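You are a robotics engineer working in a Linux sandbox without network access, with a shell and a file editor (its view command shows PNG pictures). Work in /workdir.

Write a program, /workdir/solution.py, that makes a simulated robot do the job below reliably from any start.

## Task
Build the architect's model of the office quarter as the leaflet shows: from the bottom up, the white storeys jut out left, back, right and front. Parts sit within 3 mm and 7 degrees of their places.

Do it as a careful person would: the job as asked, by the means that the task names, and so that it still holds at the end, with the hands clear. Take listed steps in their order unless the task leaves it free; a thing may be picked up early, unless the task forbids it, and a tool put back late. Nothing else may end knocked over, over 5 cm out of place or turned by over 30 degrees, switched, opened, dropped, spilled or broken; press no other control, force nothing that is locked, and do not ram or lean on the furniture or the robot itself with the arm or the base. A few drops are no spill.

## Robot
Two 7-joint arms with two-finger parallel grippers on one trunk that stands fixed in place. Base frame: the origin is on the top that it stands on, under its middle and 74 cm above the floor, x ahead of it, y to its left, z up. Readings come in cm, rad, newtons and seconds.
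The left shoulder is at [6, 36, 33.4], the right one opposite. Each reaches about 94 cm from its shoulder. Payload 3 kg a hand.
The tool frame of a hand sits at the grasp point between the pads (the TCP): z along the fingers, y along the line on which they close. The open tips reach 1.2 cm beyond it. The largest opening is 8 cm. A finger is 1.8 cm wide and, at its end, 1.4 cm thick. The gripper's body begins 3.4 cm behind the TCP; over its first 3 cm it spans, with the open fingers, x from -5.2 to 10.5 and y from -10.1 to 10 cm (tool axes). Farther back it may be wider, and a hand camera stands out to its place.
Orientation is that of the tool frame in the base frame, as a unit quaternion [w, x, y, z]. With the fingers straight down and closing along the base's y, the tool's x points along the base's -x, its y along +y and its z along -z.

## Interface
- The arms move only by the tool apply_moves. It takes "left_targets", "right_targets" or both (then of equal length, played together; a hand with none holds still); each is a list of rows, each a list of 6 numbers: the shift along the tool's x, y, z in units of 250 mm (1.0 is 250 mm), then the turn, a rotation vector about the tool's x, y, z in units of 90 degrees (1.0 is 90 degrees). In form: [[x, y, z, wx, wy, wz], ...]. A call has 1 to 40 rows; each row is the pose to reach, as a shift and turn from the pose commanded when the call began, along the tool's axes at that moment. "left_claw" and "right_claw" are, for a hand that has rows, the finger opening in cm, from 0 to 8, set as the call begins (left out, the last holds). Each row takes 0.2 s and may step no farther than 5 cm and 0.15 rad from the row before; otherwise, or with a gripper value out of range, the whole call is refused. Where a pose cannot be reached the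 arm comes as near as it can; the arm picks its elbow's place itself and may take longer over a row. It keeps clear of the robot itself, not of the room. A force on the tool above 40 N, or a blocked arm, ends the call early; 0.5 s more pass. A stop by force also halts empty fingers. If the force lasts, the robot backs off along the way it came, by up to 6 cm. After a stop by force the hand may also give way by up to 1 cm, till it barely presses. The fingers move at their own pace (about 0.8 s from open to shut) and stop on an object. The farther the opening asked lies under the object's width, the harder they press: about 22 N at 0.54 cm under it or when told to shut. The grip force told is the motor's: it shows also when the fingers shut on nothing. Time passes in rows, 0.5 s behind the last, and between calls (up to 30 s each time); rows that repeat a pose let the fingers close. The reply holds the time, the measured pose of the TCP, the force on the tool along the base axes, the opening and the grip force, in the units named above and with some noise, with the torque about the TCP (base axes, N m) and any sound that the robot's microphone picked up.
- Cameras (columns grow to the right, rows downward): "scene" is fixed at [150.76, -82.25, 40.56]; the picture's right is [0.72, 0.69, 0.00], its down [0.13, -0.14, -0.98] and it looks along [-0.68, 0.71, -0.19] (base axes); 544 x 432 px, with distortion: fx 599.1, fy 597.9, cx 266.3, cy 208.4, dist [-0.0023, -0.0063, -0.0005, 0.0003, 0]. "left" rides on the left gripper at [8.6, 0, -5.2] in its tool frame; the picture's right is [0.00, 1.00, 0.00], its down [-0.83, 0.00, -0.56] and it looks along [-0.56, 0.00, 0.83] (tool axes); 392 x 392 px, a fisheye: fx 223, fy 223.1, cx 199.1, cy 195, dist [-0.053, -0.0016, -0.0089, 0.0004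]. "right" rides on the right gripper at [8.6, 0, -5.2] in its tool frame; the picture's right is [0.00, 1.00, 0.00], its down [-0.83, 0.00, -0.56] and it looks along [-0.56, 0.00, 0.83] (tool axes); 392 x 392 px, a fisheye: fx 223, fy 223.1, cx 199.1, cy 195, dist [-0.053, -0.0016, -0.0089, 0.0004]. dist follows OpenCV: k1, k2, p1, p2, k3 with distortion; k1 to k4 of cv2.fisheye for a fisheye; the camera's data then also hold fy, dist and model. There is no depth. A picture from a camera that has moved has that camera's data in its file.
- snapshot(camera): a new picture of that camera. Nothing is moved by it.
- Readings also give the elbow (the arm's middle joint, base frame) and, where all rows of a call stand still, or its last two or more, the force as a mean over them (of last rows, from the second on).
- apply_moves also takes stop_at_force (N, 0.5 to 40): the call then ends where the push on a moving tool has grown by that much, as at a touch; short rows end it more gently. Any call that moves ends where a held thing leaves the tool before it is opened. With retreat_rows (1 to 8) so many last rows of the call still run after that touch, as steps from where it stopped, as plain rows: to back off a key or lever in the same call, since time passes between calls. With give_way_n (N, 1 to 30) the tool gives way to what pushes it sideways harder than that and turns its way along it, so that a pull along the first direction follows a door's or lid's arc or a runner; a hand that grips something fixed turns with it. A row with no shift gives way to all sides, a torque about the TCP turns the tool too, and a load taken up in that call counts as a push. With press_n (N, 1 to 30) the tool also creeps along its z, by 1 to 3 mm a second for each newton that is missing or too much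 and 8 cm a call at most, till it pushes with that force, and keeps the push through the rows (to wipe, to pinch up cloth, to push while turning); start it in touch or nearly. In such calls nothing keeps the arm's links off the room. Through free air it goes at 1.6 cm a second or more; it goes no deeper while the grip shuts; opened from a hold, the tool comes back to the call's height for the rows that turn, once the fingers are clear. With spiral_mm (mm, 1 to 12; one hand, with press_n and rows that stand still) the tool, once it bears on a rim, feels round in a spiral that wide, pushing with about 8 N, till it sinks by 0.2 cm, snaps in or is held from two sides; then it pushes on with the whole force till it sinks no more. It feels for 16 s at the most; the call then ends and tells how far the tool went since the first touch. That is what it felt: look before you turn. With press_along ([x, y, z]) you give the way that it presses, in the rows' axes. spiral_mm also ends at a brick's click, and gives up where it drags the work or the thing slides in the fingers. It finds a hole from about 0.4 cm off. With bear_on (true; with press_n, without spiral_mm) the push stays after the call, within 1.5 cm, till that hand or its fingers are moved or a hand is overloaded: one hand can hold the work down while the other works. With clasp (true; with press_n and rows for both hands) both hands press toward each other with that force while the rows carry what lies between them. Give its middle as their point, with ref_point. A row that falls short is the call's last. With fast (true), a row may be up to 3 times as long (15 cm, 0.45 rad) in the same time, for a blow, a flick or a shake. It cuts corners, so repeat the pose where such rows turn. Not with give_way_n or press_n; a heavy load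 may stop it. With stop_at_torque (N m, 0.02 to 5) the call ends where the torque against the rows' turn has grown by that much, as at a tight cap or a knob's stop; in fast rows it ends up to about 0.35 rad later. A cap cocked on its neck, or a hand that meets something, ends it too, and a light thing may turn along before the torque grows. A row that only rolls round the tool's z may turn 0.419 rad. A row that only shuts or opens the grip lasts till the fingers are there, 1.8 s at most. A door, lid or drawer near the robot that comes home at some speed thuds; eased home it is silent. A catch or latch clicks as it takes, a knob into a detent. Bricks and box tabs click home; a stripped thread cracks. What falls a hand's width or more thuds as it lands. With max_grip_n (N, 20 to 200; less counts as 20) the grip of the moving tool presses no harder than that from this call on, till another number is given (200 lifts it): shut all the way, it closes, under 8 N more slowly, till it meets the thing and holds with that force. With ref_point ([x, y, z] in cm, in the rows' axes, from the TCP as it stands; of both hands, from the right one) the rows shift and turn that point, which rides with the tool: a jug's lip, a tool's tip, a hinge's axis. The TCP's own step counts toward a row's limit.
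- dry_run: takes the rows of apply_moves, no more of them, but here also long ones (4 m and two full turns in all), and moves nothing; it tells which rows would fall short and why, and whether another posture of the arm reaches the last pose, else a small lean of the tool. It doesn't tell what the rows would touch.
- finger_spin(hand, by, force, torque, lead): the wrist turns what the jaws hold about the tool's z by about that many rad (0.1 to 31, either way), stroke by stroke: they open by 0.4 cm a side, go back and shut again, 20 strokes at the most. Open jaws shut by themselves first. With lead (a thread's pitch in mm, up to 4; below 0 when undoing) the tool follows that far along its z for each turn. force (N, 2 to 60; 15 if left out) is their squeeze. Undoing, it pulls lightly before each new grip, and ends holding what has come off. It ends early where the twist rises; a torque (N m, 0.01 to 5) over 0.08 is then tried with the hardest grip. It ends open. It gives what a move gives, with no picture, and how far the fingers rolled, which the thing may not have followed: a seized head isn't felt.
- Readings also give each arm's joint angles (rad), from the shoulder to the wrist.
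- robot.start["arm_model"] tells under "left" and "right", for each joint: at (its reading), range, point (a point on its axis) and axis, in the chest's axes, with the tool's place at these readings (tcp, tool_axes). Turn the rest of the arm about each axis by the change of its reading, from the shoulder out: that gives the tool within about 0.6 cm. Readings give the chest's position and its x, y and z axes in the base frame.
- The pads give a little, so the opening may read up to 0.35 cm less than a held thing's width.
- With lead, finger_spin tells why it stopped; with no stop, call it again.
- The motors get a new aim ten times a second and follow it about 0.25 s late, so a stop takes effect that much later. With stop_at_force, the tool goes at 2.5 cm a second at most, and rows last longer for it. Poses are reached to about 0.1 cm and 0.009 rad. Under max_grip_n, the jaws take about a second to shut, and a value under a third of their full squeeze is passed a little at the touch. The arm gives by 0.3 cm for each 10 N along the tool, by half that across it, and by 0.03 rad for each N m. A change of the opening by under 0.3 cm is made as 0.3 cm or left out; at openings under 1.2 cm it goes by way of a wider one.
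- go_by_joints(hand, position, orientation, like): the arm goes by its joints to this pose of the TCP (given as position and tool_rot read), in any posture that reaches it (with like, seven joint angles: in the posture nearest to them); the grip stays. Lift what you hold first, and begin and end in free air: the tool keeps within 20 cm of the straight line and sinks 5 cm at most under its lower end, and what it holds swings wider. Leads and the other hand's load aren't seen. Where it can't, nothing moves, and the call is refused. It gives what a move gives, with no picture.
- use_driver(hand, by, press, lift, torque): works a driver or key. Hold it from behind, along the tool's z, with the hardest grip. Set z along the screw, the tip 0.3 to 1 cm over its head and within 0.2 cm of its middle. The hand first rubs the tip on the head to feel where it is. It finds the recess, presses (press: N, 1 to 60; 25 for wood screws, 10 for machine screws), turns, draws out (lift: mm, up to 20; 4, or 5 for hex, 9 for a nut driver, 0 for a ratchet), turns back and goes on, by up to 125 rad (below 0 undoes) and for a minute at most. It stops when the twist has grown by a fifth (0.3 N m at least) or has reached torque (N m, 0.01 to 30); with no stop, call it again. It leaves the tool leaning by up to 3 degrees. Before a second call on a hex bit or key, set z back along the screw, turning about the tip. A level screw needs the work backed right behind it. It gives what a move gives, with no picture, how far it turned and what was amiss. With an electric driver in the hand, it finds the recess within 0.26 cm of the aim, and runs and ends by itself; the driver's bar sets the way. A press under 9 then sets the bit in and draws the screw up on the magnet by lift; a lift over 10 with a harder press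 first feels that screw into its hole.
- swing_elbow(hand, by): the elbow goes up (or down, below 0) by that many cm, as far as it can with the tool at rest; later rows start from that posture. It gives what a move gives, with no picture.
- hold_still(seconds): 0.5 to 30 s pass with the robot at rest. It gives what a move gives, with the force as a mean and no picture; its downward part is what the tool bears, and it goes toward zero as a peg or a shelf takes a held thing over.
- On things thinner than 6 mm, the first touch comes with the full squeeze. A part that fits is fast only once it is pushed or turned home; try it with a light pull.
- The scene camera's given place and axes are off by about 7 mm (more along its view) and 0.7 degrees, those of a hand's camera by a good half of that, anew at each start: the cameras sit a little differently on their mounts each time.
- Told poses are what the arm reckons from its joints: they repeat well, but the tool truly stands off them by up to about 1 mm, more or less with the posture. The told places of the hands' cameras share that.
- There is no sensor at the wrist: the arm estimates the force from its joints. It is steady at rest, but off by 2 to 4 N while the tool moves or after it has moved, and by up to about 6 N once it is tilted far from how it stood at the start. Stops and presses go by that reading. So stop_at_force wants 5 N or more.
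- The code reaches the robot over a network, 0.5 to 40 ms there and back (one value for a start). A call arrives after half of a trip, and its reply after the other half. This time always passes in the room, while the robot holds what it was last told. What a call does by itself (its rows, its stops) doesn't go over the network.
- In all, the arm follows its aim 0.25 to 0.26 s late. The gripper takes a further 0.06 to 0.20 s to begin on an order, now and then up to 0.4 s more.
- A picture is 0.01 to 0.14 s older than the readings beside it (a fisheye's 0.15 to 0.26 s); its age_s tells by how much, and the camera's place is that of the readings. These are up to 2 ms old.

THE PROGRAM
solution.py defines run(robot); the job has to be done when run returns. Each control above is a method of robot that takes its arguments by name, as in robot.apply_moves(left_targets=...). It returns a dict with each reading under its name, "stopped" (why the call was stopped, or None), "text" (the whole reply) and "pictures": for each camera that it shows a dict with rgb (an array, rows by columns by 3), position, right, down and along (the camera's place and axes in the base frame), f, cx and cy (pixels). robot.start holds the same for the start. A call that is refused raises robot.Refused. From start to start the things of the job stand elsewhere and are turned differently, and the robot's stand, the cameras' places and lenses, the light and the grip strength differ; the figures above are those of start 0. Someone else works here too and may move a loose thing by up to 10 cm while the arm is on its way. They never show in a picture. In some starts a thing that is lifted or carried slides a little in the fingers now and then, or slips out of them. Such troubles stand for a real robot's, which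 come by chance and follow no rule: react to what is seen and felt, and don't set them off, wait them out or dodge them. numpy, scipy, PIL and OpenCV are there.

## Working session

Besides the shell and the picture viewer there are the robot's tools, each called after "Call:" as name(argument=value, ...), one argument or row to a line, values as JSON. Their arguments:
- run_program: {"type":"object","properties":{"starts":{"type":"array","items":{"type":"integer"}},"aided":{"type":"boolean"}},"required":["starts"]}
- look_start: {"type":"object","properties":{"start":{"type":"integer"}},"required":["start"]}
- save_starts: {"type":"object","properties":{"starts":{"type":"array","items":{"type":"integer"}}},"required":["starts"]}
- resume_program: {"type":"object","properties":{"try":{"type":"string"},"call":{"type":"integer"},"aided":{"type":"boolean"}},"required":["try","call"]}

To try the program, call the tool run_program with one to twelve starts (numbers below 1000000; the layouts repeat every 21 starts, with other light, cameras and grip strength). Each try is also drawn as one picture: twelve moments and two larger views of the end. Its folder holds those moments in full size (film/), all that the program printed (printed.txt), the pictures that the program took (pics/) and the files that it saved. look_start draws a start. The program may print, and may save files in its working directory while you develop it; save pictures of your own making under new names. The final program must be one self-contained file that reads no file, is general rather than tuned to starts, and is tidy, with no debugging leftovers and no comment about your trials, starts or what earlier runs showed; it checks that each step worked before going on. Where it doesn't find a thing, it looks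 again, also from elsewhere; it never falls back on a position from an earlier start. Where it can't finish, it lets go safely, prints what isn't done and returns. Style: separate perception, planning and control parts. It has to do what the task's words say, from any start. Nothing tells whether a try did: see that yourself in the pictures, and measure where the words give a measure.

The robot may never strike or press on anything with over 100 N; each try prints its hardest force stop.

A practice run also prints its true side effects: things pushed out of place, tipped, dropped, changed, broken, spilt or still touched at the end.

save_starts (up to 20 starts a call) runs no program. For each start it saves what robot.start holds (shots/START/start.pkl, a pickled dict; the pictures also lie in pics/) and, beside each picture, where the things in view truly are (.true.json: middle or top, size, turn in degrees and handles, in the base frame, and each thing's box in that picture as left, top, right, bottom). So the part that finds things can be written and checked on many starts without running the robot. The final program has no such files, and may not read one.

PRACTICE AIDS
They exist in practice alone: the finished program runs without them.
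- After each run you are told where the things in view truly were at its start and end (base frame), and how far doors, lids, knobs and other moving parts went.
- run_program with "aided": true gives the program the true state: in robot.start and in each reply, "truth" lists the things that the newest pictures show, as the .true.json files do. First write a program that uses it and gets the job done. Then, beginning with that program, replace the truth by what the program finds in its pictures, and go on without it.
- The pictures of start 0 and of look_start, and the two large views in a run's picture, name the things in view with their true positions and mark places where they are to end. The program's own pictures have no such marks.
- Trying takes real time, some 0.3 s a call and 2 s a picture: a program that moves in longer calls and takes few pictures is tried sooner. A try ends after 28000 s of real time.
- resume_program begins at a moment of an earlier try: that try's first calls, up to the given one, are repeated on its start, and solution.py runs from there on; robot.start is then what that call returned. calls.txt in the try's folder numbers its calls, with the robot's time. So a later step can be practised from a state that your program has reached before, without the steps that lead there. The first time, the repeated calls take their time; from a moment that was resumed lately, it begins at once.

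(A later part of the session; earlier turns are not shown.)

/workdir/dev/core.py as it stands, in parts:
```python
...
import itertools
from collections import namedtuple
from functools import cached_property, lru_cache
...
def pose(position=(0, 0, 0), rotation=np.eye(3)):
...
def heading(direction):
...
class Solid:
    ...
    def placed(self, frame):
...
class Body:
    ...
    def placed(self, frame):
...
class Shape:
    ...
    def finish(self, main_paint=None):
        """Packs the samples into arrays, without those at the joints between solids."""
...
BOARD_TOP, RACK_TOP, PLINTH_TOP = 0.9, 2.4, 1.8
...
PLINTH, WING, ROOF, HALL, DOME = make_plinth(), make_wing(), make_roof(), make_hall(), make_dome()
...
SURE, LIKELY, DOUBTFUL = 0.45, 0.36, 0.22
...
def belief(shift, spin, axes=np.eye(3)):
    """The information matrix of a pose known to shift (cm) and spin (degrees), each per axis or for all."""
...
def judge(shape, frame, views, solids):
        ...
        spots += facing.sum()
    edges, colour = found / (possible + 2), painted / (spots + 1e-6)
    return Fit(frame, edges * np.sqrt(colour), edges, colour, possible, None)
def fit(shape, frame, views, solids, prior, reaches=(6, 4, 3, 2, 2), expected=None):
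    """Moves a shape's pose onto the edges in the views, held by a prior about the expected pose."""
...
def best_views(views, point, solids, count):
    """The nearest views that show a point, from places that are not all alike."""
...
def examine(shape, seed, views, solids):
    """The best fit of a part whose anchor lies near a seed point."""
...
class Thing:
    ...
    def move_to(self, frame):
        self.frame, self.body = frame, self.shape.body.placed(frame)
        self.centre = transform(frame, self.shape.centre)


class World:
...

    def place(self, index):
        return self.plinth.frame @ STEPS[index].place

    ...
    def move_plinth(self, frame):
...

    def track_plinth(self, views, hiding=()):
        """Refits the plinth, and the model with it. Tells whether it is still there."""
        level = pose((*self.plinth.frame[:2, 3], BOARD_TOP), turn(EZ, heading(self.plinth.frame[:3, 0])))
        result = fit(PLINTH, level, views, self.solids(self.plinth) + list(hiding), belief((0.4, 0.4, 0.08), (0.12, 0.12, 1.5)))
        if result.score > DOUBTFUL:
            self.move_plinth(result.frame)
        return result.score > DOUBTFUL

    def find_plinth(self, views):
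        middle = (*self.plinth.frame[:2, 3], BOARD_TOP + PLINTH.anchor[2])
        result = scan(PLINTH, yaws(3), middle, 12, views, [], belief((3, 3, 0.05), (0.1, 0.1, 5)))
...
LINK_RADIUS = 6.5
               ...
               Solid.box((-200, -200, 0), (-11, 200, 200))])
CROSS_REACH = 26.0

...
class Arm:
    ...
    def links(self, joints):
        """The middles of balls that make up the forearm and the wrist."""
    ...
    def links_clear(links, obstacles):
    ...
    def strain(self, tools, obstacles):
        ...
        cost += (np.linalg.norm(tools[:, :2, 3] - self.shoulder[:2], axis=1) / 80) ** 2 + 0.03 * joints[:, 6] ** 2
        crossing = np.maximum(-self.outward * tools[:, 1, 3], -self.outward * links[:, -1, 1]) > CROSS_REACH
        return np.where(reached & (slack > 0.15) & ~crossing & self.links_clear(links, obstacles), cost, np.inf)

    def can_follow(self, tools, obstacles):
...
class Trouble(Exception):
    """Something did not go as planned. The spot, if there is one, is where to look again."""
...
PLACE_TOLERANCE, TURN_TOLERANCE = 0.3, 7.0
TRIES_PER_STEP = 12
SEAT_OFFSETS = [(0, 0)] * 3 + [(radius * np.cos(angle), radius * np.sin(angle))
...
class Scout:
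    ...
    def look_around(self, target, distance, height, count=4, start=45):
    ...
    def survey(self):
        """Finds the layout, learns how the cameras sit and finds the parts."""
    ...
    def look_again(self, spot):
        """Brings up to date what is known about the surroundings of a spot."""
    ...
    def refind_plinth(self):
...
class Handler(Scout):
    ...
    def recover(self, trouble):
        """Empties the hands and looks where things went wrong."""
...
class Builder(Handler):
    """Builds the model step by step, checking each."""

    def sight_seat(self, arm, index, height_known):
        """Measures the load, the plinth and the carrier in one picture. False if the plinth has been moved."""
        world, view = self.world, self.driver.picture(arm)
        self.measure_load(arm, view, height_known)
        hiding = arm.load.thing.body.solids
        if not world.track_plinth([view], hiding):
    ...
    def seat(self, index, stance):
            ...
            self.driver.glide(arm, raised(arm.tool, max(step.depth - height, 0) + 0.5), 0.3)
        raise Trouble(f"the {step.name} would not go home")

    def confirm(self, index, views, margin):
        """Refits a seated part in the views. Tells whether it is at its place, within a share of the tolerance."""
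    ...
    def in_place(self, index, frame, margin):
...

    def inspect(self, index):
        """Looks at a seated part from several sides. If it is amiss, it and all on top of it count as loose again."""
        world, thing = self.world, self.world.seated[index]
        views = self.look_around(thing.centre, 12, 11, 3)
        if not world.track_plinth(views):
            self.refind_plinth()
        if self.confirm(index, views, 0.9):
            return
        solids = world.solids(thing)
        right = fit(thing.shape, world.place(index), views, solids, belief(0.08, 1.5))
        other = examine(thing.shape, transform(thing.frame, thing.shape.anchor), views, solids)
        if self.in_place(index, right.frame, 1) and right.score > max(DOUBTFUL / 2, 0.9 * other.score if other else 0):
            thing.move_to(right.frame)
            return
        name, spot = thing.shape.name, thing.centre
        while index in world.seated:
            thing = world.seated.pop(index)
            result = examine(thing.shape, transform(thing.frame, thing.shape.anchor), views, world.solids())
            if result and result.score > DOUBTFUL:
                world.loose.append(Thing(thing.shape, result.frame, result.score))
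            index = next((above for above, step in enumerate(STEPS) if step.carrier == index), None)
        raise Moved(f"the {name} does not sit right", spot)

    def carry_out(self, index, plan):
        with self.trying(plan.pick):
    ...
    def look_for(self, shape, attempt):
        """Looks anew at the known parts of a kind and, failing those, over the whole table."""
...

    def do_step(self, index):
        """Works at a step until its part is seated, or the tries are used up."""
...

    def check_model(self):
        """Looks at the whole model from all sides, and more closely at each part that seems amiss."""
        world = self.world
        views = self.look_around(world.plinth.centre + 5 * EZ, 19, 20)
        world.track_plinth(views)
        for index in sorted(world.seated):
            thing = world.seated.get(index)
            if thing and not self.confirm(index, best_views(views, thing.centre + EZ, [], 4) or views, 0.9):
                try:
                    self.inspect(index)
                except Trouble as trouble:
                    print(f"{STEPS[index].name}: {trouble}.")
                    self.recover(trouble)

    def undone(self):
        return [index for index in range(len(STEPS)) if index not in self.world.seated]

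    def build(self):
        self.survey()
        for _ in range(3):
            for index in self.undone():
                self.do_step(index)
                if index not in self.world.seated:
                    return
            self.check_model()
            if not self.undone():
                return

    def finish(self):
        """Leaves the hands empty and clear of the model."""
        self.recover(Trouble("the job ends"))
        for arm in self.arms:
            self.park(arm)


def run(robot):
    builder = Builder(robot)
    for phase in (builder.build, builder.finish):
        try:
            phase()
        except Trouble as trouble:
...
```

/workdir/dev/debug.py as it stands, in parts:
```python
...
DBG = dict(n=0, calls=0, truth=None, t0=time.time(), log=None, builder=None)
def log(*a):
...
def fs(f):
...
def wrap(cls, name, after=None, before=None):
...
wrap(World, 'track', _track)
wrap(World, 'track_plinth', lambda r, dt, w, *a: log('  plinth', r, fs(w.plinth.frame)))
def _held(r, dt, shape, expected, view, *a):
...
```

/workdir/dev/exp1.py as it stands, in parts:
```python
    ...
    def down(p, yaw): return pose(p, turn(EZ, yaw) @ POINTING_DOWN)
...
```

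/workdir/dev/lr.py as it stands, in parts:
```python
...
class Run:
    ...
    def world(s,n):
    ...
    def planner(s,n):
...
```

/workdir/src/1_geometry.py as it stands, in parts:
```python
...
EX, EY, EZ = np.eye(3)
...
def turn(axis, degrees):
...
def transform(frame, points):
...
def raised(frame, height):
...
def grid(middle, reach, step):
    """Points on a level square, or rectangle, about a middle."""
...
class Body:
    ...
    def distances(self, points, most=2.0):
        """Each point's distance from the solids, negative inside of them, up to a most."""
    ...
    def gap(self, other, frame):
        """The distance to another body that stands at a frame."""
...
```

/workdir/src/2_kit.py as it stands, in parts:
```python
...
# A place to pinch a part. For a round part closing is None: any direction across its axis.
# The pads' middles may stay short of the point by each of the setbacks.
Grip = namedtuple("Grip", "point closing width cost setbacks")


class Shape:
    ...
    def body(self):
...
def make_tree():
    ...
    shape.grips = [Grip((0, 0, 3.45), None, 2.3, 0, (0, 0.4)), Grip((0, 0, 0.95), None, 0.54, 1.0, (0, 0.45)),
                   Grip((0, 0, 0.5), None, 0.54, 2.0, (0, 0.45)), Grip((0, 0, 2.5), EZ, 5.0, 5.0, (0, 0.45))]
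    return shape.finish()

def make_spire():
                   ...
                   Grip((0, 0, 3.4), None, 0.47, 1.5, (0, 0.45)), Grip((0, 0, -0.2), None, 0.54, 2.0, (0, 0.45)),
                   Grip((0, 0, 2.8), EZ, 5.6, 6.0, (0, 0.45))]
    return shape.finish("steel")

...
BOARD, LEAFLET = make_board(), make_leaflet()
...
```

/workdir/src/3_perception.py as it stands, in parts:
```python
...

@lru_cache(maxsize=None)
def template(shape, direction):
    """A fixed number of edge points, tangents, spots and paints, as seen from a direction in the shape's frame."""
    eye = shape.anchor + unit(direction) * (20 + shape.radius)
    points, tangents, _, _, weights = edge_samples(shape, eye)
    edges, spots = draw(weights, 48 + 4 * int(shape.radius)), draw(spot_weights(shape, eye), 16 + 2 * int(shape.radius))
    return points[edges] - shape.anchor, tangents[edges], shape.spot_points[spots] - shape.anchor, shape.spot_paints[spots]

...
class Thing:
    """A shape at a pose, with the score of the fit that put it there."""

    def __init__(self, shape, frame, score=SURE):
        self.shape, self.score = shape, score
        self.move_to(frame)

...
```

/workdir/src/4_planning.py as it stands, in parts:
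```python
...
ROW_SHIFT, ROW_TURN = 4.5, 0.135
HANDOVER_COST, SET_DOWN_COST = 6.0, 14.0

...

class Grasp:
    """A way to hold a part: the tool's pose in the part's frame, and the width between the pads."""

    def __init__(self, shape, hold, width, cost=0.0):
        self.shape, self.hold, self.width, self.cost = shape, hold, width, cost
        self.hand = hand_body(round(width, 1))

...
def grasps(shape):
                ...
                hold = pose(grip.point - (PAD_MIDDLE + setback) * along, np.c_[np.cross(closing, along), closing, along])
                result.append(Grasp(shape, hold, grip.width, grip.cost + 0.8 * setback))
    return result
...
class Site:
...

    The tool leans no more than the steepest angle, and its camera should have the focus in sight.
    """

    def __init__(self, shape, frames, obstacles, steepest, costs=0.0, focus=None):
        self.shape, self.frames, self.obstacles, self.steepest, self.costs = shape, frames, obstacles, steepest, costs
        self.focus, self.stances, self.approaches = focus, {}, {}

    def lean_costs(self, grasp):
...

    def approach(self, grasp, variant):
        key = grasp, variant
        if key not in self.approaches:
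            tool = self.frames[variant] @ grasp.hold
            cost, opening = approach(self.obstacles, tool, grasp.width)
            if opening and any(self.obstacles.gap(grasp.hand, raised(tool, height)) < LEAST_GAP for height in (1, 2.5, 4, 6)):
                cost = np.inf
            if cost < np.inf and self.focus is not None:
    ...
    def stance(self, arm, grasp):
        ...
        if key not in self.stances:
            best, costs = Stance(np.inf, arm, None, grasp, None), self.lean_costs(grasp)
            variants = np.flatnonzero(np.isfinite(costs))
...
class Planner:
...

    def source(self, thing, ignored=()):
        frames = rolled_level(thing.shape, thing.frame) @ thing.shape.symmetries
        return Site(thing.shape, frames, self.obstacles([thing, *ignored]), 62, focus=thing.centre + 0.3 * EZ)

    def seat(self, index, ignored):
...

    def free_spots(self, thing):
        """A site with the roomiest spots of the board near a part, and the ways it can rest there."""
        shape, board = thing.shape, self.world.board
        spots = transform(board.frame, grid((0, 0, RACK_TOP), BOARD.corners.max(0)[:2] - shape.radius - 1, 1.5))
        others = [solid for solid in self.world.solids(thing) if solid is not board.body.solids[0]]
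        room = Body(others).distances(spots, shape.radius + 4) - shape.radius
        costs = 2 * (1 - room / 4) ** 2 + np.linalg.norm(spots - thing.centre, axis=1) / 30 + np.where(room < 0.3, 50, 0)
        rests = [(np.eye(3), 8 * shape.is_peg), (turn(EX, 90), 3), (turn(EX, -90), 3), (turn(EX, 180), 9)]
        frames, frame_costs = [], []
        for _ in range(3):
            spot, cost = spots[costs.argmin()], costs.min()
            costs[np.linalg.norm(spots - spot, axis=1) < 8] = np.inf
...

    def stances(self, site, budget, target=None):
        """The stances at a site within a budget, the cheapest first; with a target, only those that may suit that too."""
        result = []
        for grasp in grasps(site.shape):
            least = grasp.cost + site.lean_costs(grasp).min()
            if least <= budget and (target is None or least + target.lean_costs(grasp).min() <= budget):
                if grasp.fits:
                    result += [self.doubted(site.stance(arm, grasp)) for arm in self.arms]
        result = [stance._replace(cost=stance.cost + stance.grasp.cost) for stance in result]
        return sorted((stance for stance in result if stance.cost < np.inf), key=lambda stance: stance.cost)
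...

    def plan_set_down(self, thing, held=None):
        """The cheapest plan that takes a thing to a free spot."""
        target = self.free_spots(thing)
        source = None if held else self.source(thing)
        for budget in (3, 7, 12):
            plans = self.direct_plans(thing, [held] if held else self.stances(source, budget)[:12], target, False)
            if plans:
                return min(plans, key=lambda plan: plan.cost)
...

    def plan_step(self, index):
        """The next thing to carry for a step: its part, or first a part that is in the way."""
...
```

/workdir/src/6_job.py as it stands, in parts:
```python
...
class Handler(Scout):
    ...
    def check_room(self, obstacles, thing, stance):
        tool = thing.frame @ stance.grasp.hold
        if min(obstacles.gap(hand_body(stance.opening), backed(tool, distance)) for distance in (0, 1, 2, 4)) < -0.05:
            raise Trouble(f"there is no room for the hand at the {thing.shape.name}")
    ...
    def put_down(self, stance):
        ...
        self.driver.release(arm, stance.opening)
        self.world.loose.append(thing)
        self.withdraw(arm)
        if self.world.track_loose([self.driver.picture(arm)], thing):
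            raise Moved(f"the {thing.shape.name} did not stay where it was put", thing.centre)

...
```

```bash
cd /workdir && python3 - <<'E'
def sub(p,old,new,n=1):
    s=open(p).read(); assert s.count(old)>=1,(p,old); open(p,'w').write(s.replace(old,new) if n==0 else s.replace(old,new,n))
K='src/2_kit.py'; P='src/4_planning.py'; J='src/6_job.py'; V='src/3_perception.py'
sub(K,'''# The pads' middles may stay short of the point by each of the setbacks.
Grip = namedtuple("Grip", "point closing width cost setbacks")
''','''# The pads' middles may stay short of the point by each of the setbacks. A grip that is not firm
# only serves to take the part to a roomier spot.
Grip = namedtuple("Grip", "point closing width cost setbacks firm", defaults=[True])
''')
sub(K,'''                   Grip((0, 0, 0.5), None, 0.54, 2.0, (0, 0.45)), Grip((0, 0, 2.5), EZ, 5.0, 5.0, (0, 0.45))]
''','''                   Grip((0, 0, 0.5), None, 0.54, 2.0, (0, 0.45)), Grip((0, 0, 3.45), None, 2.3, 2.0, (0.7,), False),
                   Grip((0, 0, 3.45), turn(EX, 30) @ EY, 2.4, 2.0, (0.2, 0.6), False),
                   Grip((0, 0, 0.95), None, 0.54, 3.0, (0.7,), False), Grip((0, 0, 0.1), None, 0.54, 3.0, (0.45, 0.7), False),
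                   Grip((0, 0, 2.5), EZ, 5.0, 5.0, (0, 0.6), False)]
''')
sub(K,'''                   Grip((0, 0, 2.8), EZ, 5.6, 6.0, (0, 0.45))]
''','''                   Grip((0, 0, 1.6), None, 1.4, 1.5, (0.45, 0.7), False), Grip((0, 0, 3.4), None, 0.47, 3.0, (0.7,), False),
                   Grip((0, 0, 4.6), None, 0.4, 3.0, (0, 0.45, 0.7), False), Grip((0, 0, 2.8), EZ, 5.6, 6.0, (0, 0.6), False)]
''')
sub(P,'''    def __init__(self, shape, hold, width, cost=0.0):
        self.shape, self.hold, self.width, self.cost = shape, hold, width, cost
''','''    def __init__(self, shape, hold, width, cost=0.0, firm=True):
        self.shape, self.hold, self.width, self.cost, self.firm = shape, hold, width, cost, firm
''')
sub(P,"grip.cost + 0.8 * setback))","grip.cost + 0.8 * setback, grip.firm))")
sub(P,'''    The tool leans no more than the steepest angle, and its camera should have the focus in sight.
    """

    def __init__(self, shape, frames, obstacles, steepest, costs=0.0, focus=None):
        self.shape, self.frames, self.obstacles, self.steepest, self.costs = shape, frames, obstacles, steepest, costs
        self.focus, self.stances, self.approaches = focus, {}, {}
''','''    The tool leans no more than the steepest angle, keeps the least gap, and should have the focus in sight.
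    """

    def __init__(self, shape, frames, obstacles, steepest, costs=0.0, focus=None, least=LEAST_GAP):
        self.shape, self.frames, self.obstacles, self.steepest, self.costs = shape, frames, obstacles, steepest, costs
        self.focus, self.least, self.stances, self.approaches, self.openings = focus, least, {}, {}, {}
''')
sub(P,'''    def approach(self, grasp, variant):
        key = grasp, variant
        if key not in self.approaches:
            tool = self.frames[variant] @ grasp.hold
            cost, opening = approach(self.obstacles, tool, grasp.width)
            if opening and any(self.obstacles.gap(grasp.hand, raised(tool, height)) < LEAST_GAP for height in (1, 2.5, 4, 6)):
''','''    def open_costs(self, grasp):
        """The lean costs, without end where a corner of the hand would be too near to something."""
        if grasp not in self.openings:
            costs = self.openings[grasp] = self.lean_costs(grasp)
            variants, corners = np.flatnonzero(np.isfinite(costs)), hand_corners(round(min(8.0, grasp.width + 0.6), 1))
            if len(variants):
                points = np.vstack([transform(tool, corners) for tool in self.frames[variants] @ grasp.hold])
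                costs[variants[self.obstacles.distances(points, 0.2).reshape(len(variants), -1).min(1) < self.least]] = np.inf
        return self.openings[grasp].copy()

    def approach(self, grasp, variant):
        key = grasp, variant
        if key not in self.approaches:
            tool = self.frames[variant] @ grasp.hold
            cost, opening = approach(self.obstacles, tool, grasp.width, self.least)
            if opening and any(self.obstacles.gap(grasp.hand, raised(tool, height)) < self.least for height in (1, 2.5, 4, 6)):
''')
sub(P,"best, costs = Stance(np.inf, arm, None, grasp, None), self.lean_costs(grasp)","best, costs = Stance(np.inf, arm, None, grasp, None), self.open_costs(grasp)")
sub(P,'''class Grasp:
''','''@lru_cache(maxsize=None)
def hand_corners(opening):
    return np.vstack([solid.corners for solid in finger_solids(opening)[::3] + HAND_BACK.solids[:5]])


class Grasp:
''')
sub(P,"self.openings","self.variant_costs",0)
sub(P,'''    def source(self, thing, ignored=()):
        frames = rolled_level(thing.shape, thing.frame) @ thing.shape.symmetries
        return Site(thing.shape, frames, self.obstacles([thing, *ignored]), 62, focus=thing.centre + 0.3 * EZ)
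''','''    def source(self, thing, ignored=(), least=LEAST_GAP):
        frames = rolled_level(thing.shape, thing.frame) @ thing.shape.symmetries
        return Site(thing.shape, frames, self.obstacles([thing, *ignored]), 62, focus=thing.centre + 0.3 * EZ, least=least)
''')
sub(P,'''    def free_spots(self, thing):
        """A site with the roomiest spots of the board near a part, and the ways it can rest there."""
        shape, board = thing.shape, self.world.board
        spots = transform(board.frame, grid((0, 0, RACK_TOP), BOARD.corners.max(0)[:2] - shape.radius - 1, 1.5))
''','''    def free_spots(self, thing, shunned=()):
        """A site with the roomiest spots of the board near a part but far from shunned points, and its rests there."""
        shape, board = thing.shape, self.world.board
        spots = transform(board.frame, grid((0, 0, RACK_TOP), BOARD.corners.max(0)[:2] - shape.radius - 2, 1.5))
''')
sub(P,'''+ np.where(room < 0.3, 50, 0)
''','''+ np.where(room < 0.3, 50, 0)
        for point in shunned:
            costs += (16 - np.linalg.norm(spots - point, axis=1)).clip(0)
        costs += (self.world.leaflet.body.distances(spots + 10 * EZ, 12) < 12) + (np.abs(spots[:, 1]) > 45)
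''')
sub(P,'''    def stances(self, site, budget, target=None):
        """The stances at a site within a budget, the cheapest first; with a target, only those that may suit that too."""
        result = []
        for grasp in grasps(site.shape):
            least = grasp.cost + site.lean_costs(grasp).min()
            if least <= budget and (target is None or least + target.lean_costs(grasp).min() <= budget):
                if grasp.fits:
                    result += [self.doubted(site.stance(arm, grasp)) for arm in self.arms]
''','''    def stances(self, site, budget, target=None, firm=True):
        """The stances at a site within a budget, the cheapest first; with a target, only those that may suit that too."""
        result, sites = [], [site, target] if target else [site]
        for grasp in grasps(site.shape):
            spare = budget - grasp.cost
            if (grasp.firm or not firm) and sum(each.lean_costs(grasp).min() for each in sites) <= spare \\
                    and grasp.fits and sum(each.open_costs(grasp).min() for each in sites) <= spare:
                result += [self.doubted(site.stance(arm, grasp)) for arm in self.arms]
''')
sub(P,'''    def plan_set_down(self, thing, held=None):
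        """The cheapest plan that takes a thing to a free spot."""
        target = self.free_spots(thing)
        source = None if held else self.source(thing)
        for budget in (3, 7, 12):
            plans = self.direct_plans(thing, [held] if held else self.stances(source, budget)[:12], target, False)
''','''    def plan_set_down(self, thing, held=None, shunned=(), least=LEAST_GAP):
        """The cheapest plan that takes a thing to a free spot."""
        target = self.free_spots(thing, shunned)
        source = None if held else self.source(thing, least=least)
        for budget in (3, 7, 12):
            picks = [held] if held else self.stances(source, budget, firm=False)
            picks = [pick for arm in self.arms for pick in [pick for pick in picks if pick.arm is arm][:4]]
            plans = self.direct_plans(thing, picks, target, False)
''')
s=open(P).read(); i=s.index('    def plan_step(self, index):')
s=s[:i]+'''    def crowd_round(self, index, things):
        """The loose parts that keep the hand from the best way to do a step, and the points where they do."""
        wish = self.plan_seating(index, things, self.world.loose)
        if wish is None:
            return [], []
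        stances = wish.pick, wish.drop
        return [other for other in self.world.loose if other is not wish.thing and any(
            approach(other.body, stance.frame @ stance.grasp.hold, stance.grasp.width)[0] > 2 for stance in stances)
        ], [stance.frame[:3, 3] for stance in stances]

    def detours(self, index, free, covers, desperate):
        """Plans, or None for each that fails, that make a step easier by moving a part to a free spot."""
        for thing in covers:
            yield self.plan_set_down(thing)
        for thing in free:
            yield None if thing.moves else self.plan_set_down(thing)
        crowd, points = self.crowd_round(index, free)
        for thing in sorted(crowd, key=lambda thing: thing.moves):
            yield None if thing.moves > 1 else self.plan_set_down(thing, shunned=points)
        for least, thing in itertools.product((0.0, -0.2), covers + free + crowd) if desperate else ():
            yield self.plan_set_down(thing, shunned=[thing.centre], least=least)

    def plan_step(self, index):
        """The next thing to carry for a step: its part, or first a part to a spot where it is not in the way."""
        kind = [thing for thing in self.world.loose if thing.shape is STEPS[index].shape]
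        covers = {thing: self.in_the_way(thing, self.world.aim(index), (0, 1.5, 3))
                  + self.in_the_way(thing, thing.frame, (0.7, 1.5, 3)) for thing in kind}
        free = [thing for thing in kind if not covers[thing]]
        plan = self.plan_seating(index, free)
        if plan and plan.cost < DETOUR_COST:
            return plan
        covers = list(dict.fromkeys(other for thing in kind for other in covers[thing]))
        return next(filter(None, self.detours(index, free, covers, plan is None)), plan)


'''
s=s.replace("HANDOVER_COST, SET_DOWN_COST = 6.0, 14.0","HANDOVER_COST, DETOUR_COST = 6.0, 17.0")
open(P,'w').write(s)
sub(V,'''    """A shape at a pose, with the score of the fit that put it there."""

    def __init__(self, shape, frame, score=SURE):
        self.shape, self.score = shape, score
''','''    """A shape at a pose, with the score of the fit that put it there and how often it has been set down."""

    def __init__(self, shape, frame, score=SURE):
        self.shape, self.score, self.moves = shape, score, 0
''')
sub(J,'''        self.world.loose.append(thing)
        self.withdraw(arm)
''','''        self.world.loose.append(thing)
        thing.moves += 1
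        self.withdraw(arm)
''')
sub(J,"for distance in (0, 1, 2, 4)) < -0.05:","for distance in (0, 1, 2, 4)) < -0.3:")
E
cat > dev/edit.py <<'E'
K='/workdir/src/2_kit.py'; P='/workdir/src/4_planning.py'; J='/workdir/src/6_job.py'; V='/workdir/src/3_perception.py'; C='/workdir/src/5_control.py'; G='/workdir/src/1_geometry.py'; D='/workdir/dev/debug.py'
def sub(p,old,new,n=1):
    s=open(p).read(); assert s.count(old)>=1,(p,old); open(p,'w').write(s.replace(old,new) if n==0 else s.replace(old,new,n))
def between(p,a,b,new):
    s=open(p).read(); i=s.index(a); j=s.index(b,i) if b else len(s); open(p,'w').write(s[:i]+new+s[j:])
E
cat > dev/ff.sh <<'E'
#!/bin/bash
# ff.sh NAME... : fake runs, two at a time
cd /workdir; bash dev/build.sh; cd dev; export OMP_NUM_THREADS=1
printf '%s\n' "$@" | xargs -P2 -I{} sh -c 'n=$(echo {} | cut -d" " -f1); timeout 900 python3 fake.py {} > /tmp/out_$n.txt 2>&1'
for a in "$@"; do n=$(echo $a | cut -d" " -f1); cut -c1-170 /tmp/out_$n.txt | tail -n 12; done
E
bash dev/ff.sh 009_start0 008_start16
```

```text
While recovering: the left arm did not get through: stopped by hand-storey.
FAKE t995 HIT left hand-storey [48.63 14.36 14.61]
lower wing floor: the left arm did not get through: stopped by hand-storey.
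FAKE t1012 HIT left hand-storey [46.84 14.   14.95]
While recovering: the left arm did not get through: stopped by hand-storey.
FAKE t1028 HIT left hand-roof garden [46.41 13.34 16.29]
While recovering: the left arm did not get through: stopped by hand-roof garden.
FAKE t1031 HIT left hand-storey [50.22 14.02 15.79]
While recovering: the left arm did not get through: stopped by hand-storey.
Not done: lower wing floor, upper wing floor, solar roof, lobby block, storey jutting left, storey jutting back, storey jutting right, storey jutting front, roof garden, 
293 s, 552 calls, 170 pictures
009_start0 seated 18 sim time 1078
spire: the left arm did not get through: stopped by hand-tower top.
FAKE t1020 HIT left hand-tower top [44.95 21.44 14.97]
While recovering: the left arm did not get through: stopped by hand-tower top.
FAKE t1029 HIT left hand-tower top [44.7  21.26 14.93]
While recovering: the left arm did not get through: stopped by hand-tower top.
FAKE t1038 HIT left hand-tower top [44.36 21.81 14.98]
While recovering: the left arm did not get through: stopped by hand-tower top.
FAKE t1046 HIT left hand-tower top [44.1  21.64 14.93]
While recovering: the left arm did not get through: stopped by hand-tower top.
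Not done: spire.
294 s, 528 calls, 151 pictures
008_start16 seated 17 sim time 1050
```

```bash
cd /workdir; grep -E "====|TROUBLE|FAKE|INSPECT|route|PLAN" /tmp/fake_009_start0/log.txt | sed -n 17,62p | cut -c1-150; echo; grep -n -m1 -B14 -A3 "FAKE" /tmp/fake_008_start16/log.txt | cut -c1-200
```

```text
[70 c188 p56] ==== step 8 tree 3
[74 c188 p56] PLAN tree cost 8.3 seats False 0.6s
[74 c188 p56] PLAN tree cost 8.3 seats False 3.8s
[77 c204 p60] ==== step 8 tree 3
[80 c204 p60] PLAN tree cost 9.2 seats True 2.8s
[83 c222 p65] ==== step 9 tree 4
[86 c222 p65] PLAN tree cost 8.6 seats False 1.2s
[86 c222 p65] PLAN tree cost 8.6 seats False 3.0s
[88 c238 p69] ==== step 9 tree 4
[91 c238 p69] PLAN tree cost 10.0 seats True 2.2s
[96 c270 p77] ==== step 10 lobby block
[98 c270 p77] PLAN lobby block cost 1.4 seats True 1.7s
[100 c283 p80] ==== step 11 storey jutting left
[102 c283 p80] PLAN storey cost 1.9 seats True 2.0s
[105 c296 p83] ==== step 12 storey jutting back
[107 c296 p83] PLAN storey cost 1.2 seats True 2.0s
[110 c311 p86] ==== step 13 storey jutting right
[111 c311 p86] PLAN storey cost 1.2 seats True 1.1s
[114 c326 p89] ==== step 14 storey jutting front
[115 c326 p89] PLAN storey cost 1.3 seats True 0.6s
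[117 c339 p92] ==== step 15 roof garden
[118 c339 p92] PLAN roof garden cost 1.3 seats True 1.1s
[121 c352 p95] ==== step 16 tower top
[124 c352 p95] PLAN tower top cost 3.5 seats True 3.3s
[127 c366 p98] ==== step 17 spire
[127 c366 p98] PLAN spire cost 1.6 seats True 0.2s
[130 c383 p103] ==== check_model
[134 c393 p107] INSPECT lower wing floor
[137 c401 p110] TROUBLE the wing floor does not sit right [43.03 19.59  4.04]
[140 c401 p110] route right 30 3.0s [ 49.98 -43.99  30.4 ]
[149 c412 p114] INSPECT lobby block
[152 c422 p117] TROUBLE the lobby block does not sit right [45.55  6.74  4.11]
[152 c423 p117]    FAKE HIT right hand-storey [52.58  7.36 13.51]
[152 c427 p118]    FAKE HIT left hand-storey [54.65  7.77 14.67]
[200 c453 p128] ==== step 0 lower wing floor
[200 c453 p128] PLAN none 0.0s
[231 c486 p143] ==== step 0 lower wing floor
[231 c486 p143] PLAN none 0.0s
[255 c519 p158] ==== step 0 lower wing floor
[255 c519 p158] PLAN none 0.0s
[255 c523 p159]    FAKE HIT left hand-storey [48.63 14.36 14.61]
[255 c523 p159] TROUBLE the left arm did not get through: stopped by hand-storey [47.27 14.66 14.57]
[256 c529 p161]    FAKE HIT left hand-storey [46.84 14.   14.95]
[257 c534 p163]    FAKE HIT left hand-roof garden [46.41 13.34 16.29]
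[257 c535 p163]    FAKE HIT left hand-storey [50.22 14.02 15.79]
[292 c551 p170] ==== step 0 lower wing floor

558-[275 c484 p135] route right None 1.7s [ 50.01 -44.    30.41]
559-[277 c484 p135] route right None 1.5s [35.3  -7.81 17.32]
560-[278 c484 p135] route right None 1.1s [ 50.01 -44.    30.41]
561-[279 c484 p135] route right None 1.0s [36.64 -6.3  22.61]
562-[280 c484 p135] route right None 1.1s [ 50.01 -44.    30.41]
563-[281 c484 p135] route right None 1.0s [35.03 -7.82 22.38]
564-[282 c484 p135] route right None 1.1s [ 50.01 -44.    30.41]
565-[283 c484 p135] route right None 1.0s [36.4  -6.31 28.62]
566-[284 c484 p135] route right None 1.1s [ 50.01 -44.    30.41]
567-[285 c484 p135] route right None 1.0s [34.8  -7.84 28.43]
568-[286 c484 p135] route right None 1.1s [ 50.01 -44.    30.41]
569-[287 c488 p137]   plinth True [48.22 15.47  0.88] lean 0.0 yaw 90.1
570-[287 c488 p137] ==== step 17 spire
571-[287 c488 p137] PLAN none 0.0s
572:[288 c490 p137]    FAKE DROP spire 27.1
573-[288 c490 p137]    FAKE HIT left hand-tower top [44.49 14.91 17.82]
574-[288 c490 p137]    stopped: stopped by hand-tower top .. stopped by hand-tower top
575-[288 c490 p137] TROUBLE the spire slipped out of the fingers [43.53 17.72 16.89]
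```

```bash
cd /workdir && grep -A42 "==== check_model" /tmp/fake_009_start0/log.txt | grep -E "track|INSPECT|plinth" | cut -c1-110 | head -16; echo; grep -A48 -m1 "==== step 17" /tmp/fake_008_start16/log.txt | cut -c1-170
```

```text
[133 c393 p107]   plinth True [49.03 12.74  0.91] lean 0.0 yaw 90.0
[134 c393 p107]   track wing floor score 0.00 (was 0.52) seen 204 moved [-0.01  0.01 -0.02  0.12  0.19 -0.03] 
[134 c393 p107] INSPECT lower wing floor
[136 c401 p110]   plinth True [49.02 12.76  0.89] lean 0.0 yaw 90.0
[136 c401 p110]   track wing floor score 0.00 (was 0.52) seen 283 moved [-0.   -0.03 -0.01 -0.21 -0.26  0.16] 
[143 c412 p114]   plinth True [49.03 12.73  0.9 ] lean 0.0 yaw 90.0
[143 c412 p114]   track solar roof score 0.84 (was 0.42) seen 337 moved [ 0.01 -0.   -0.    0.04  0.03  0.01] 
[148 c412 p114]   track round hall score 0.49 (was 0.65) seen 66 moved [ 0.01  0.01 -0.   -0.06 -0.05 -0.3 ] t
[148 c412 p114]   track dome score 0.75 (was 0.85) seen 128 moved [-0.01  0.02  0.02 -0.07  0.1  -0.19] truth 
[148 c412 p114]   track footbridge score 0.55 (was 0.62) seen 115 moved [ 0.03  0.02 -0.01  0.06 -0.04 -0.12] 
[148 c412 p114]   track tree score 0.71 (was 0.80) seen 82 moved [-0.01 -0.01 -0.01 -0.22  0.04 -0.05] truth d
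[148 c412 p114]   track tree score 0.72 (was 0.81) seen 80 moved [ 0.04  0.04  0.    0.18 -0.21 -0.05] truth d
[148 c412 p114]   track tree score 0.71 (was 0.79) seen 66 moved [0.   0.   0.   0.42 0.01 0.08] truth d [ 0.0
[148 c412 p114]   track tree score 0.67 (was 0.68) seen 73 moved [ 0.03  0.04  0.   -0.13 -0.03  0.  ] truth d
[149 c412 p114]   track lobby block score 0.00 (was 0.57) seen 146 moved [ 0.02  0.04 -0.01 -0.06  0.15  0.06]
[149 c412 p114] INSPECT lobby block

[150 c367 p97] ==== step 17 spire
[155 c367 p97] PLAN spire cost 10.2 seats True 5.1s
      pick left c3.4 tcp [60.47 13.27  2.64] lean 13 yaw -179 w1.4 o3.2 hold [-0.68  0.    2.49]
      drop left c6.8 tcp [45.46  9.47 20.07] lean 60 yaw -180 w1.4 o3.2 hold [-0.68  0.    2.49]
[156 c370 p98]   track spire score 0.46 (was 0.55) seen 62 moved [ 0.06  0.05  0.    0.02 -0.   -0.09] truth d [ 0.02  0.03 -0.04] tilt 73/73.0 dyaw -0.0
[156 c372 p98]   feel False left to go [-0.    0.   -0.01] F [0. 0. 0.] 
[156 c373 p99]   track spire score 0.53 (was 0.55) seen 118 moved [-0.   -0.02  0.01  0.   -0.26  0.14] truth d [ 0.02  0.   -0.03] tilt 73/73.3 dyaw 0.0
[157 c375 p99]   feel False left to go [-0.   -0.    0.01] F [0. 0. 0.] 
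[157 c376 p99]   closed True 1.3100000000000012 21
[158 c379 p100]   held spire score 0.81 moved(tool) [-0.01 -0.   -0.01] [-0.04 -0.3   0.08] truth d [-0.01 -0.    0.  ] tilt 1/0.3 dyaw -0.0
[158 c379 p100]   plinth False [48.3  15.49  0.87] lean 0.0 yaw 90.1
[162 c387 p103] scan plinth 0.29 [48.27 15.45  0.88] lean 0.0 yaw 90.1 3.0s
[162 c387 p103]   plinth True [48.27 15.45  0.87] lean 0.0 yaw 90.1
[165 c390 p104]   held spire score 0.81 moved(tool) [-0.  0. -0.] [ 0.   -0.04  0.01] truth d [-0.01  0.01 -0.  ] tilt 0/0.0 dyaw 0.0
[165 c390 p104]   plinth False [48.27 15.45  0.87] lean 0.0 yaw 90.1
[169 c398 p107] scan plinth 0.29 [48.27 15.46  0.88] lean 0.0 yaw 90.1 2.6s
[170 c398 p107]   plinth True [48.27 15.45  0.88] lean 0.0 yaw 90.1
[173 c401 p108]   held spire score 0.81 moved(tool) [ 0. -0. -0.] [0.01 0.03 0.  ] truth d [-0.02  0.01 -0.  ] tilt 0/0.1 dyaw -0.0
[173 c401 p108]   plinth False [48.27 15.45  0.88] lean 0.0 yaw 90.1
[177 c409 p111] scan plinth 0.29 [48.27 15.46  0.88] lean 0.0 yaw 90.1 2.8s
[177 c409 p111]   plinth True [48.27 15.46  0.87] lean 0.0 yaw 90.1
[180 c412 p112]   held spire score 0.81 moved(tool) [-0.  0.  0.] [0.   0.03 0.  ] truth d [-0.01  0.01 -0.01] tilt 0/0.6 dyaw 0.0
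[180 c412 p112]   plinth False [48.27 15.46  0.87] lean 0.0 yaw 90.1
[185 c420 p115] scan plinth 0.29 [48.27 15.46  0.89] lean 0.0 yaw 90.1 3.0s
[185 c420 p115]   plinth True [48.27 15.46  0.88] lean 0.0 yaw 90.1
[185 c420 p115] TROUBLE the spire cannot be seated as it is held None
[185 c420 p115] PLAN none 0.0s
[188 c422 p115]    stopped: stopped by load-board .. stopped by load-board
[188 c422 p115]   feel True left to go [ 0.    0.   -1.11] F [0. 0. 0.] load [49.98 45.8   1.11] lean 59.7 yaw -90.0
[189 c426 p115]   elbow right [-0.18 -0.27 -0.    2.44  0.    0.97 -1.75]
[190 c434 p119] find spire 0.7s 
      0.48 [50.   45.81  1.07] lean 60.4 yaw -0.7 truth d [-0.03 -0.01 -0.08] tilt 59/60.4 dyaw 0.0
[192 c441 p122] look_closer 
      0.50 [49.99 45.81  1.07] lean 60.1 yaw -0.6 truth d [-0.01 -0.01 -0.06] tilt 59/60.1 dyaw -0.0
[192 c441 p122] ==== step 17 spire
[192 c441 p122] PLAN spire cost 5.6 seats True 0.2s
      pick left c3.1 tcp [49.99 43.85  2.64] lean 30 yaw -90 w1.4 o3.2 hold [-0.39  0.    2.48]
      drop left c2.5 tcp [45.2   9.45 20.46] lean 29 yaw -164 w1.4 o3.2 hold [-0.39  0.    2.48]
[192 c444 p123]   track spire score 0.48 (was 0.50) seen 63 moved [-0.01  0.03  0.   -0.06 -0.17 -0.27] truth d [-0.02  0.01 -0.06] tilt 59/60.1 dyaw -0.0
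[193 c446 p123]   feel False left to go [-0.01 -0.   -0.  ] F [0. 0. 0.] 
[193 c447 p124]   track spire score 0.51 (was 0.50) seen 124 moved [-0.   -0.01  0.01  0.15 -0.01  0.2 ] truth d [-0.02  0.01 -0.05] tilt 59/60.2 dyaw 0.0
[193 c449 p124]   feel False left to go [ 0.  0. -0.] F [0. 0. 0.] 
[193 c450 p124]   closed True 1.3100000000000012 21
[194 c453 p125]   held spire score 0.74 moved(tool) [-0.03  0.01 -0.01] [ 0.01 -0.1  -0.11] truth d [-0.06 -0.01 -0.03] tilt 6/7.2 dyaw -0.0
[194 c453 p125]   plinth True [48.28 15.5   0.89] lean 0.0 yaw 90.1
[194 c453 p125]   track tower top score 0.03 (was 0.54) seen 67 moved [ 0.   -0.   -0.   -0.01  0.02  0.51] truth d [ 0.14 -0.2   0.69] tilt 0/0.2 dyaw 0.3
[194 c455 p125]    stopped: stopped by load-tower top .. stopped by load-tower top
[194 c455 p125]   feel True left to go [ 0.   -0.01 -0.24] F [0. 0. 0.] load [44.9   9.3  18.46] lean 0.0 yaw -164.9
[194 c456 p125]    stopped: stopped by load-tower top .. stopped by load-tower top
```

```bash
cd /workdir && grep -A26 -m1 "==== step 16" /tmp/fake_008_start16/log.txt | cut -c1-170;  grep -n "tower top" /tmp/fake_008_start16/log.txt | tail -n 22 | head -8 | cut -c1-170
```

```text
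[130 c350 p94] ==== step 16 tower top
[135 c350 p94] PLAN tower top cost 2.6 seats True 5.3s
      pick left c2.1 tcp [ 40.   -22.41   2.25] lean 22 yaw -68 w3.4 o5.2 hold [0.   0.   1.53]
      drop left c0.6 tcp [44.79  9.45 17.6 ] lean 0 yaw 0 w3.4 o5.2 hold [0.   0.   1.53]
[136 c352 p94]   elbow right [-0.18 -0.27 -0.    2.44  0.    0.97 -1.75]
[138 c352 p94] route left None 2.5s [ 40.01 -25.01   8.75]
[141 c352 p94] route left None 2.6s [ 40.01 -25.01   8.75]
[141 c352 p94] TROUBLE the left hand has no clear way None
[141 c352 p94] ==== step 16 tower top
[147 c352 p94] PLAN tower top cost 3.1 seats True 5.7s
      pick left c2.0 tcp [ 39.93 -22.38   2.66] lean 10 yaw 111 w3.4 o5.2 hold [0.   0.19 1.91]
      drop left c1.0 tcp [44.98  9.45 17.97] lean 15 yaw 0 w3.4 o5.2 hold [0.   0.19 1.91]
[147 c355 p95]   track tower top score 0.58 (was 0.54) seen 45 moved [0.   0.01 0.01 0.14 0.13 0.04] truth d [ 0.01 -0.03  0.02] tilt 22/22.0 dyaw -0.1
[148 c357 p95]   feel False left to go [ 0. -0.  0.] F [0. 0. 0.] 
[148 c358 p95]   closed True 3.310000000000003 21
[149 c362 p96]   held tower top score 0.69 moved(tool) [ 0.03 -0.    0.01] [-0.12  0.25 -0.06] truth d [-0.06 -0.    0.03] tilt 0/0.3 dyaw 0.1
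[149 c362 p96]   plinth True [48.27 15.48  0.89] lean 0.0 yaw 90.0
[149 c362 p96]   track roof garden score 0.72 (was 0.81) seen 35 moved [ 0.03 -0.03  0.01  0.05 -0.27  0.35] truth d [0.01 0.02 0.01] tilt 0/0.4 dyaw 0.2
[149 c364 p96]    stopped: stopped by seat .. stopped by seat
[149 c364 p96]   feel True left to go [-0.01  0.   -0.35] F [0. 0. 0.] load [44.78  9.48 16.14] lean 0.0 yaw -90.0
[149 c364 p96]   lower 0.05 
[150 c367 p97]   plinth True [48.3  15.49  0.87] lean 0.0 yaw 90.1
[150 c367 p97]   track tower top score 0.64 (was 0.54) seen 45 moved [-0.03 -0.    0.    0.01  0.14 -0.38] truth d [-0.01 -0.01 -0.02] tilt 0/0.1 dyaw -0.2
[150 c367 p97]   confirm tower top True [0.03 0.4 ]
[150 c367 p97] ==== step 17 spire
[155 c367 p97] PLAN spire cost 10.2 seats True 5.1s
      pick left c3.4 tcp [60.47 13.27  2.64] lean 13 yaw -179 w1.4 o3.2 hold [-0.68  0.    2.49]
480:[197 c465 p129]   track tower top score 0.00 (was 0.54) seen 0 moved [ 0.  0.  0. -0.  0.  0.] truth far
573:[288 c490 p137]    FAKE HIT left hand-tower top [44.49 14.91 17.82]
574:[288 c490 p137]    stopped: stopped by hand-tower top .. stopped by hand-tower top
576:[288 c491 p137]    FAKE HIT left hand-tower top [46.85 17.53 15.35]
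577:[288 c491 p137]    stopped: stopped by hand-tower top .. stopped by hand-tower top
578:[288 c496 p139]    FAKE HIT left hand-tower top [46.26 18.72 15.06]
579:[288 c496 p139]    stopped: stopped by hand-tower top .. stopped by hand-tower top
580:[289 c501 p141]    FAKE HIT left hand-tower top [45.79 20.35 15.06]
```

```bash
cd /workdir/dev && python3 - <<'E'
from edit import *
sub(V,"edges, colour = found / (possible + 2), painted / (spots + 1e-6)","edges, colour = found / (possible + 2), (painted + 0.3) / (spots + 0.5)")
sub(V,'''        self.frame, self.body = frame, self.shape.body.placed(frame)
        self.centre = transform(frame, self.shape.centre)
''','''        self.frame = pose(frame[:3, 3], Rotation.from_matrix(frame[:3, :3]).as_matrix())
        self.body, self.centre = self.shape.body.placed(self.frame), transform(self.frame, self.shape.centre)
''')
between(V,'    def track_plinth(','    def find_plinth(','''    def track_plinth(self, views, hiding=()):
        """Refits the plinth, and the model with it, if enough of it is in sight. False if it is not where it was."""
        level = pose((*self.plinth.frame[:2, 3], BOARD_TOP), turn(EZ, heading(self.plinth.frame[:3, 0])))
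        result = fit(PLINTH, level, views, self.solids(self.plinth) + list(hiding), belief((0.4, 0.4, 0.08), (0.12, 0.12, 1.5)))
        if result.score > DOUBTFUL and result.seen > 30:
            self.move_plinth(result.frame)
        return result.score > DOUBTFUL or result.seen < 60

''')
sub(V,'''    def place(self, index):
''','''    def stack_tops(self):
        """The seated steps that carry no other part yet."""
        return sorted(set(self.seated) - {STEPS[index].carrier for index in self.seated})

    def place(self, index):
''')
sub(P,"CROSS_REACH = 26.0","CROSS_REACH = 35.0")
sub(P,'''        crossing = np.maximum(-self.outward * tools[:, 1, 3], -self.outward * links[:, -1, 1]) > CROSS_REACH
        return np.where(reached & (slack > 0.15) & ~crossing & self.links_clear(links, obstacles), cost, np.inf)
''','''        sides = np.c_[tools[:, 1, :3] @ hand_corners(8.0).T + tools[:, 1, 3:], links[:, :, 1] - LINK_RADIUS * self.outward]
        crossing = (-self.outward * sides).max(1) > CROSS_REACH
        return np.where(reached & (slack > 0.15) & ~crossing & self.links_clear(links, obstacles), cost, np.inf)
''')
sub(P,"finger_solids(opening)[::3] + HAND_BACK.solids[:5]])","finger_solids(opening)[::3] + HAND_BACK.solids])")
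sub(J,'''            if result.score > DOUBTFUL:
                carrier.move_to(result.frame)
        return True
''','''            if result.score > DOUBTFUL:
                carrier.move_to(result.frame)
            elif result.score < DOUBTFUL / 2 and result.seen > 25:
                raise Trouble(f"the {carrier.shape.name} is not seen at its place", carrier.centre)
        return True
''')
between(J,'    def inspect(self, index):','    def carry_out(','''    def inspect(self, index):
        """Looks at the top part of a stack from several sides. If it is amiss, it counts as loose again."""
        world, thing = self.world, self.world.seated[index]
        views = self.look_around(thing.centre, 12, 11, 3)
        if not world.track_plinth(views):
            self.refind_plinth()
        if len(views) < 2 or self.confirm(index, views, 0.9):
            return
        solids = world.solids(thing)
        right = fit(thing.shape, world.place(index), views, solids, belief(0.08, 1.5))
        other = examine(thing.shape, transform(thing.frame, thing.shape.anchor), views, solids)
        if self.in_place(index, right.frame, 1) and right.score > max(DOUBTFUL / 2, 0.9 * other.score if other else 0):
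            thing.move_to(right.frame)
            return
        print(f"{STEPS[index].name}: it does not sit right.")
        world.loose.append(world.seated.pop(index))
        if other and other.score > DOUBTFUL:
            thing.move_to(other.frame)
        if STEPS[index].carrier is not None:
            self.inspect(STEPS[index].carrier)
        if not other or other.score <= DOUBTFUL:
            self.look_again(thing.centre)

''')
between(J,'    def do_step(self, index):','    def finish(self):','''    def check_model(self):
        """Looks at the whole model from all sides, and more closely at each stack whose top seems amiss."""
        world = self.world
        views = self.look_around(world.plinth.centre + 5 * EZ, 19, 20)
        if not world.track_plinth(views):
            self.refind_plinth()
        for index in world.stack_tops():
            if not self.confirm(index, best_views(views, world.seated[index].centre + EZ, [], 4) or views, 0.9):
                self.inspect(index)

    def undone(self):
        return [index for index in range(len(STEPS)) if index not in self.world.seated]

    def next_step(self):
        """The first step that is not done, has its carrier and has not been given up; else None."""
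        return next((index for index in self.undone() if STEPS[index].carrier in (None, *self.world.seated)
                     and self.tries[index] < TRIES_PER_STEP and self.searches[index] <= SEARCHES_PER_STEP), None)

    def try_step(self, index):
        self.tries[index] += 1
        plan = self.planner.plan_step(index)
        if plan:
            self.carry_out(index, plan)
            return
        self.searches[index] += 1
        if self.searches[index] <= SEARCHES_PER_STEP:
            self.look_for(STEPS[index].shape, self.searches[index] - 1)

    def build(self):
        """Does the steps in their order. The model is checked after trouble near it, and at the end."""
        self.survey()
        checks_due, checked = 0, False
        while (index := self.next_step()) is not None or not checked:
            try:
                checked = checks_due > 0 or index is None
                if checked:
                    checks_due = 0
                    self.check_model()
                else:
                    self.try_step(index)
            except Trouble as trouble:
                print(f"{'check' if checked else STEPS[index].name}: {trouble}.")
                self.recover(trouble)
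                checks_due = not checked and trouble.spot is not None and self.world.plinth.body.distances(
                    trouble.spot[None] * (1, 1, 0) + EZ, 6)[0] < 6 and not isinstance(trouble, Moved)

''')
sub(J,'''    """Builds the model step by step, checking each."""

''','''    """Builds the model step by step, checking each."""

    def __init__(self, robot):
        super().__init__(robot)
        self.tries, self.searches = Counter(), Counter()

''')
sub(J,"TRIES_PER_STEP = 12","TRIES_PER_STEP, SEARCHES_PER_STEP = 12, 3")
sub(J,'''would not go home")''','''would not go home", world.aim(index)[:3, 3])''')
sub(G,"from collections import namedtuple","from collections import Counter, namedtuple")
between(J,'    def build(self):','    def finish(self):','''    def build(self):
        """Does the steps in their order. The model is checked after trouble near it, and at the end."""
        self.survey()
        checked, shaken = False, False
        while (index := self.next_step()) is not None or not checked:
            checked, shaken = shaken or index is None, False
            try:
                if checked:
                    self.check_model()
                else:
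                    self.try_step(index)
            except Trouble as trouble:
                print(f"{'Checking' if checked else STEPS[index].name}: {trouble}.")
                self.recover(trouble)
                shaken = not checked and trouble.spot is not None and self.world.near_model(trouble.spot)

''')
sub(V,'''    def place(self, index):
''','''    def near_model(self, point):
        return bool(self.seated) and self.plinth.body.distances(np.array([[*point[:2], PLINTH_TOP]]), 5.0)[0] < 5.0

    def place(self, index):
''')
sub(D,"wrap(World, 'track_plinth', lambda r, dt, w, *a: log('  plinth', r, fs(w.plinth.frame)))","""def _fit(r, dt, shape, *a, **k):
    if shape is PLINTH: DBG['plinth'] = r
wrap(None, 'fit', _fit)
wrap(World, 'track_plinth', lambda r, dt, w, *a: log('  plinth', r, '%.2f seen %.0f' % (DBG['plinth'].score, DBG['plinth'].seen), fs(w.plinth.frame)))""")
E
cat > sum.sh <<'E'
#!/bin/bash
# sum.sh LOGDIR : plans that are not plain, and troubles
grep -E "TROUBLE|FAKE|INSPECT|route|PLAN|Error|stands_home False|plinth False|meet (left|right)" $1/log.txt | awk '!(/PLAN/ && /seats True/ && $(NF-3)<5)' | grep -v "the job ends" | awk '!(/meet/ && m++%2)' | cut -c1-${2:-140}
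E
bash ff.sh 009_start0 008_start16; for n in 009_start0 008_start16; do bash sum.sh /tmp/fake_$n | head -20; done
```

```text
The model is built.
139 s, 394 calls, 107 pictures
009_start0 seated 18 sim time 712
The model is built.
154 s, 394 calls, 106 pictures
008_start16 seated 18 sim time 721
[80 c188 p56] PLAN tree cost 8.3 seats False 0.6s
[80 c188 p56] PLAN tree cost 8.3 seats False 4.4s
[86 c204 p60] PLAN tree cost 9.2 seats True 2.9s
[93 c222 p65] PLAN tree cost 8.6 seats False 1.6s
[93 c222 p65] PLAN tree cost 8.6 seats False 3.9s
[98 c238 p69] PLAN tree cost 10.0 seats True 2.2s
      meet left c2.1 tcp [ 53.5 -12.   15. ] lean 48 yaw -82 w0.5 o2.3 hold [-0.33  0.    0.95] 
[85 c189 p56] PLAN tree cost 9.7 seats True 2.3s
      meet right c2.0 tcp [ 52.75 -12.    15.  ] lean 48 yaw 82 w0.5 o2.3 hold [-0.33  0.    0.95] 
[95 c221 p64] PLAN none 0.9s
[98 c221 p64] PLAN tree cost 10.0 seats False 1.5s
[98 c221 p64] PLAN tree cost 10.0 seats False 7.1s
[103 c239 p68] PLAN tree cost 9.3 seats True 1.5s
      meet right c1.6 tcp [ 52.75 -12.    15.  ] lean 48 yaw 82 w0.5 o2.3 hold [-0.33  0.    0.95] 
[148 c365 p97] PLAN spire cost 10.2 seats True 5.8s
```

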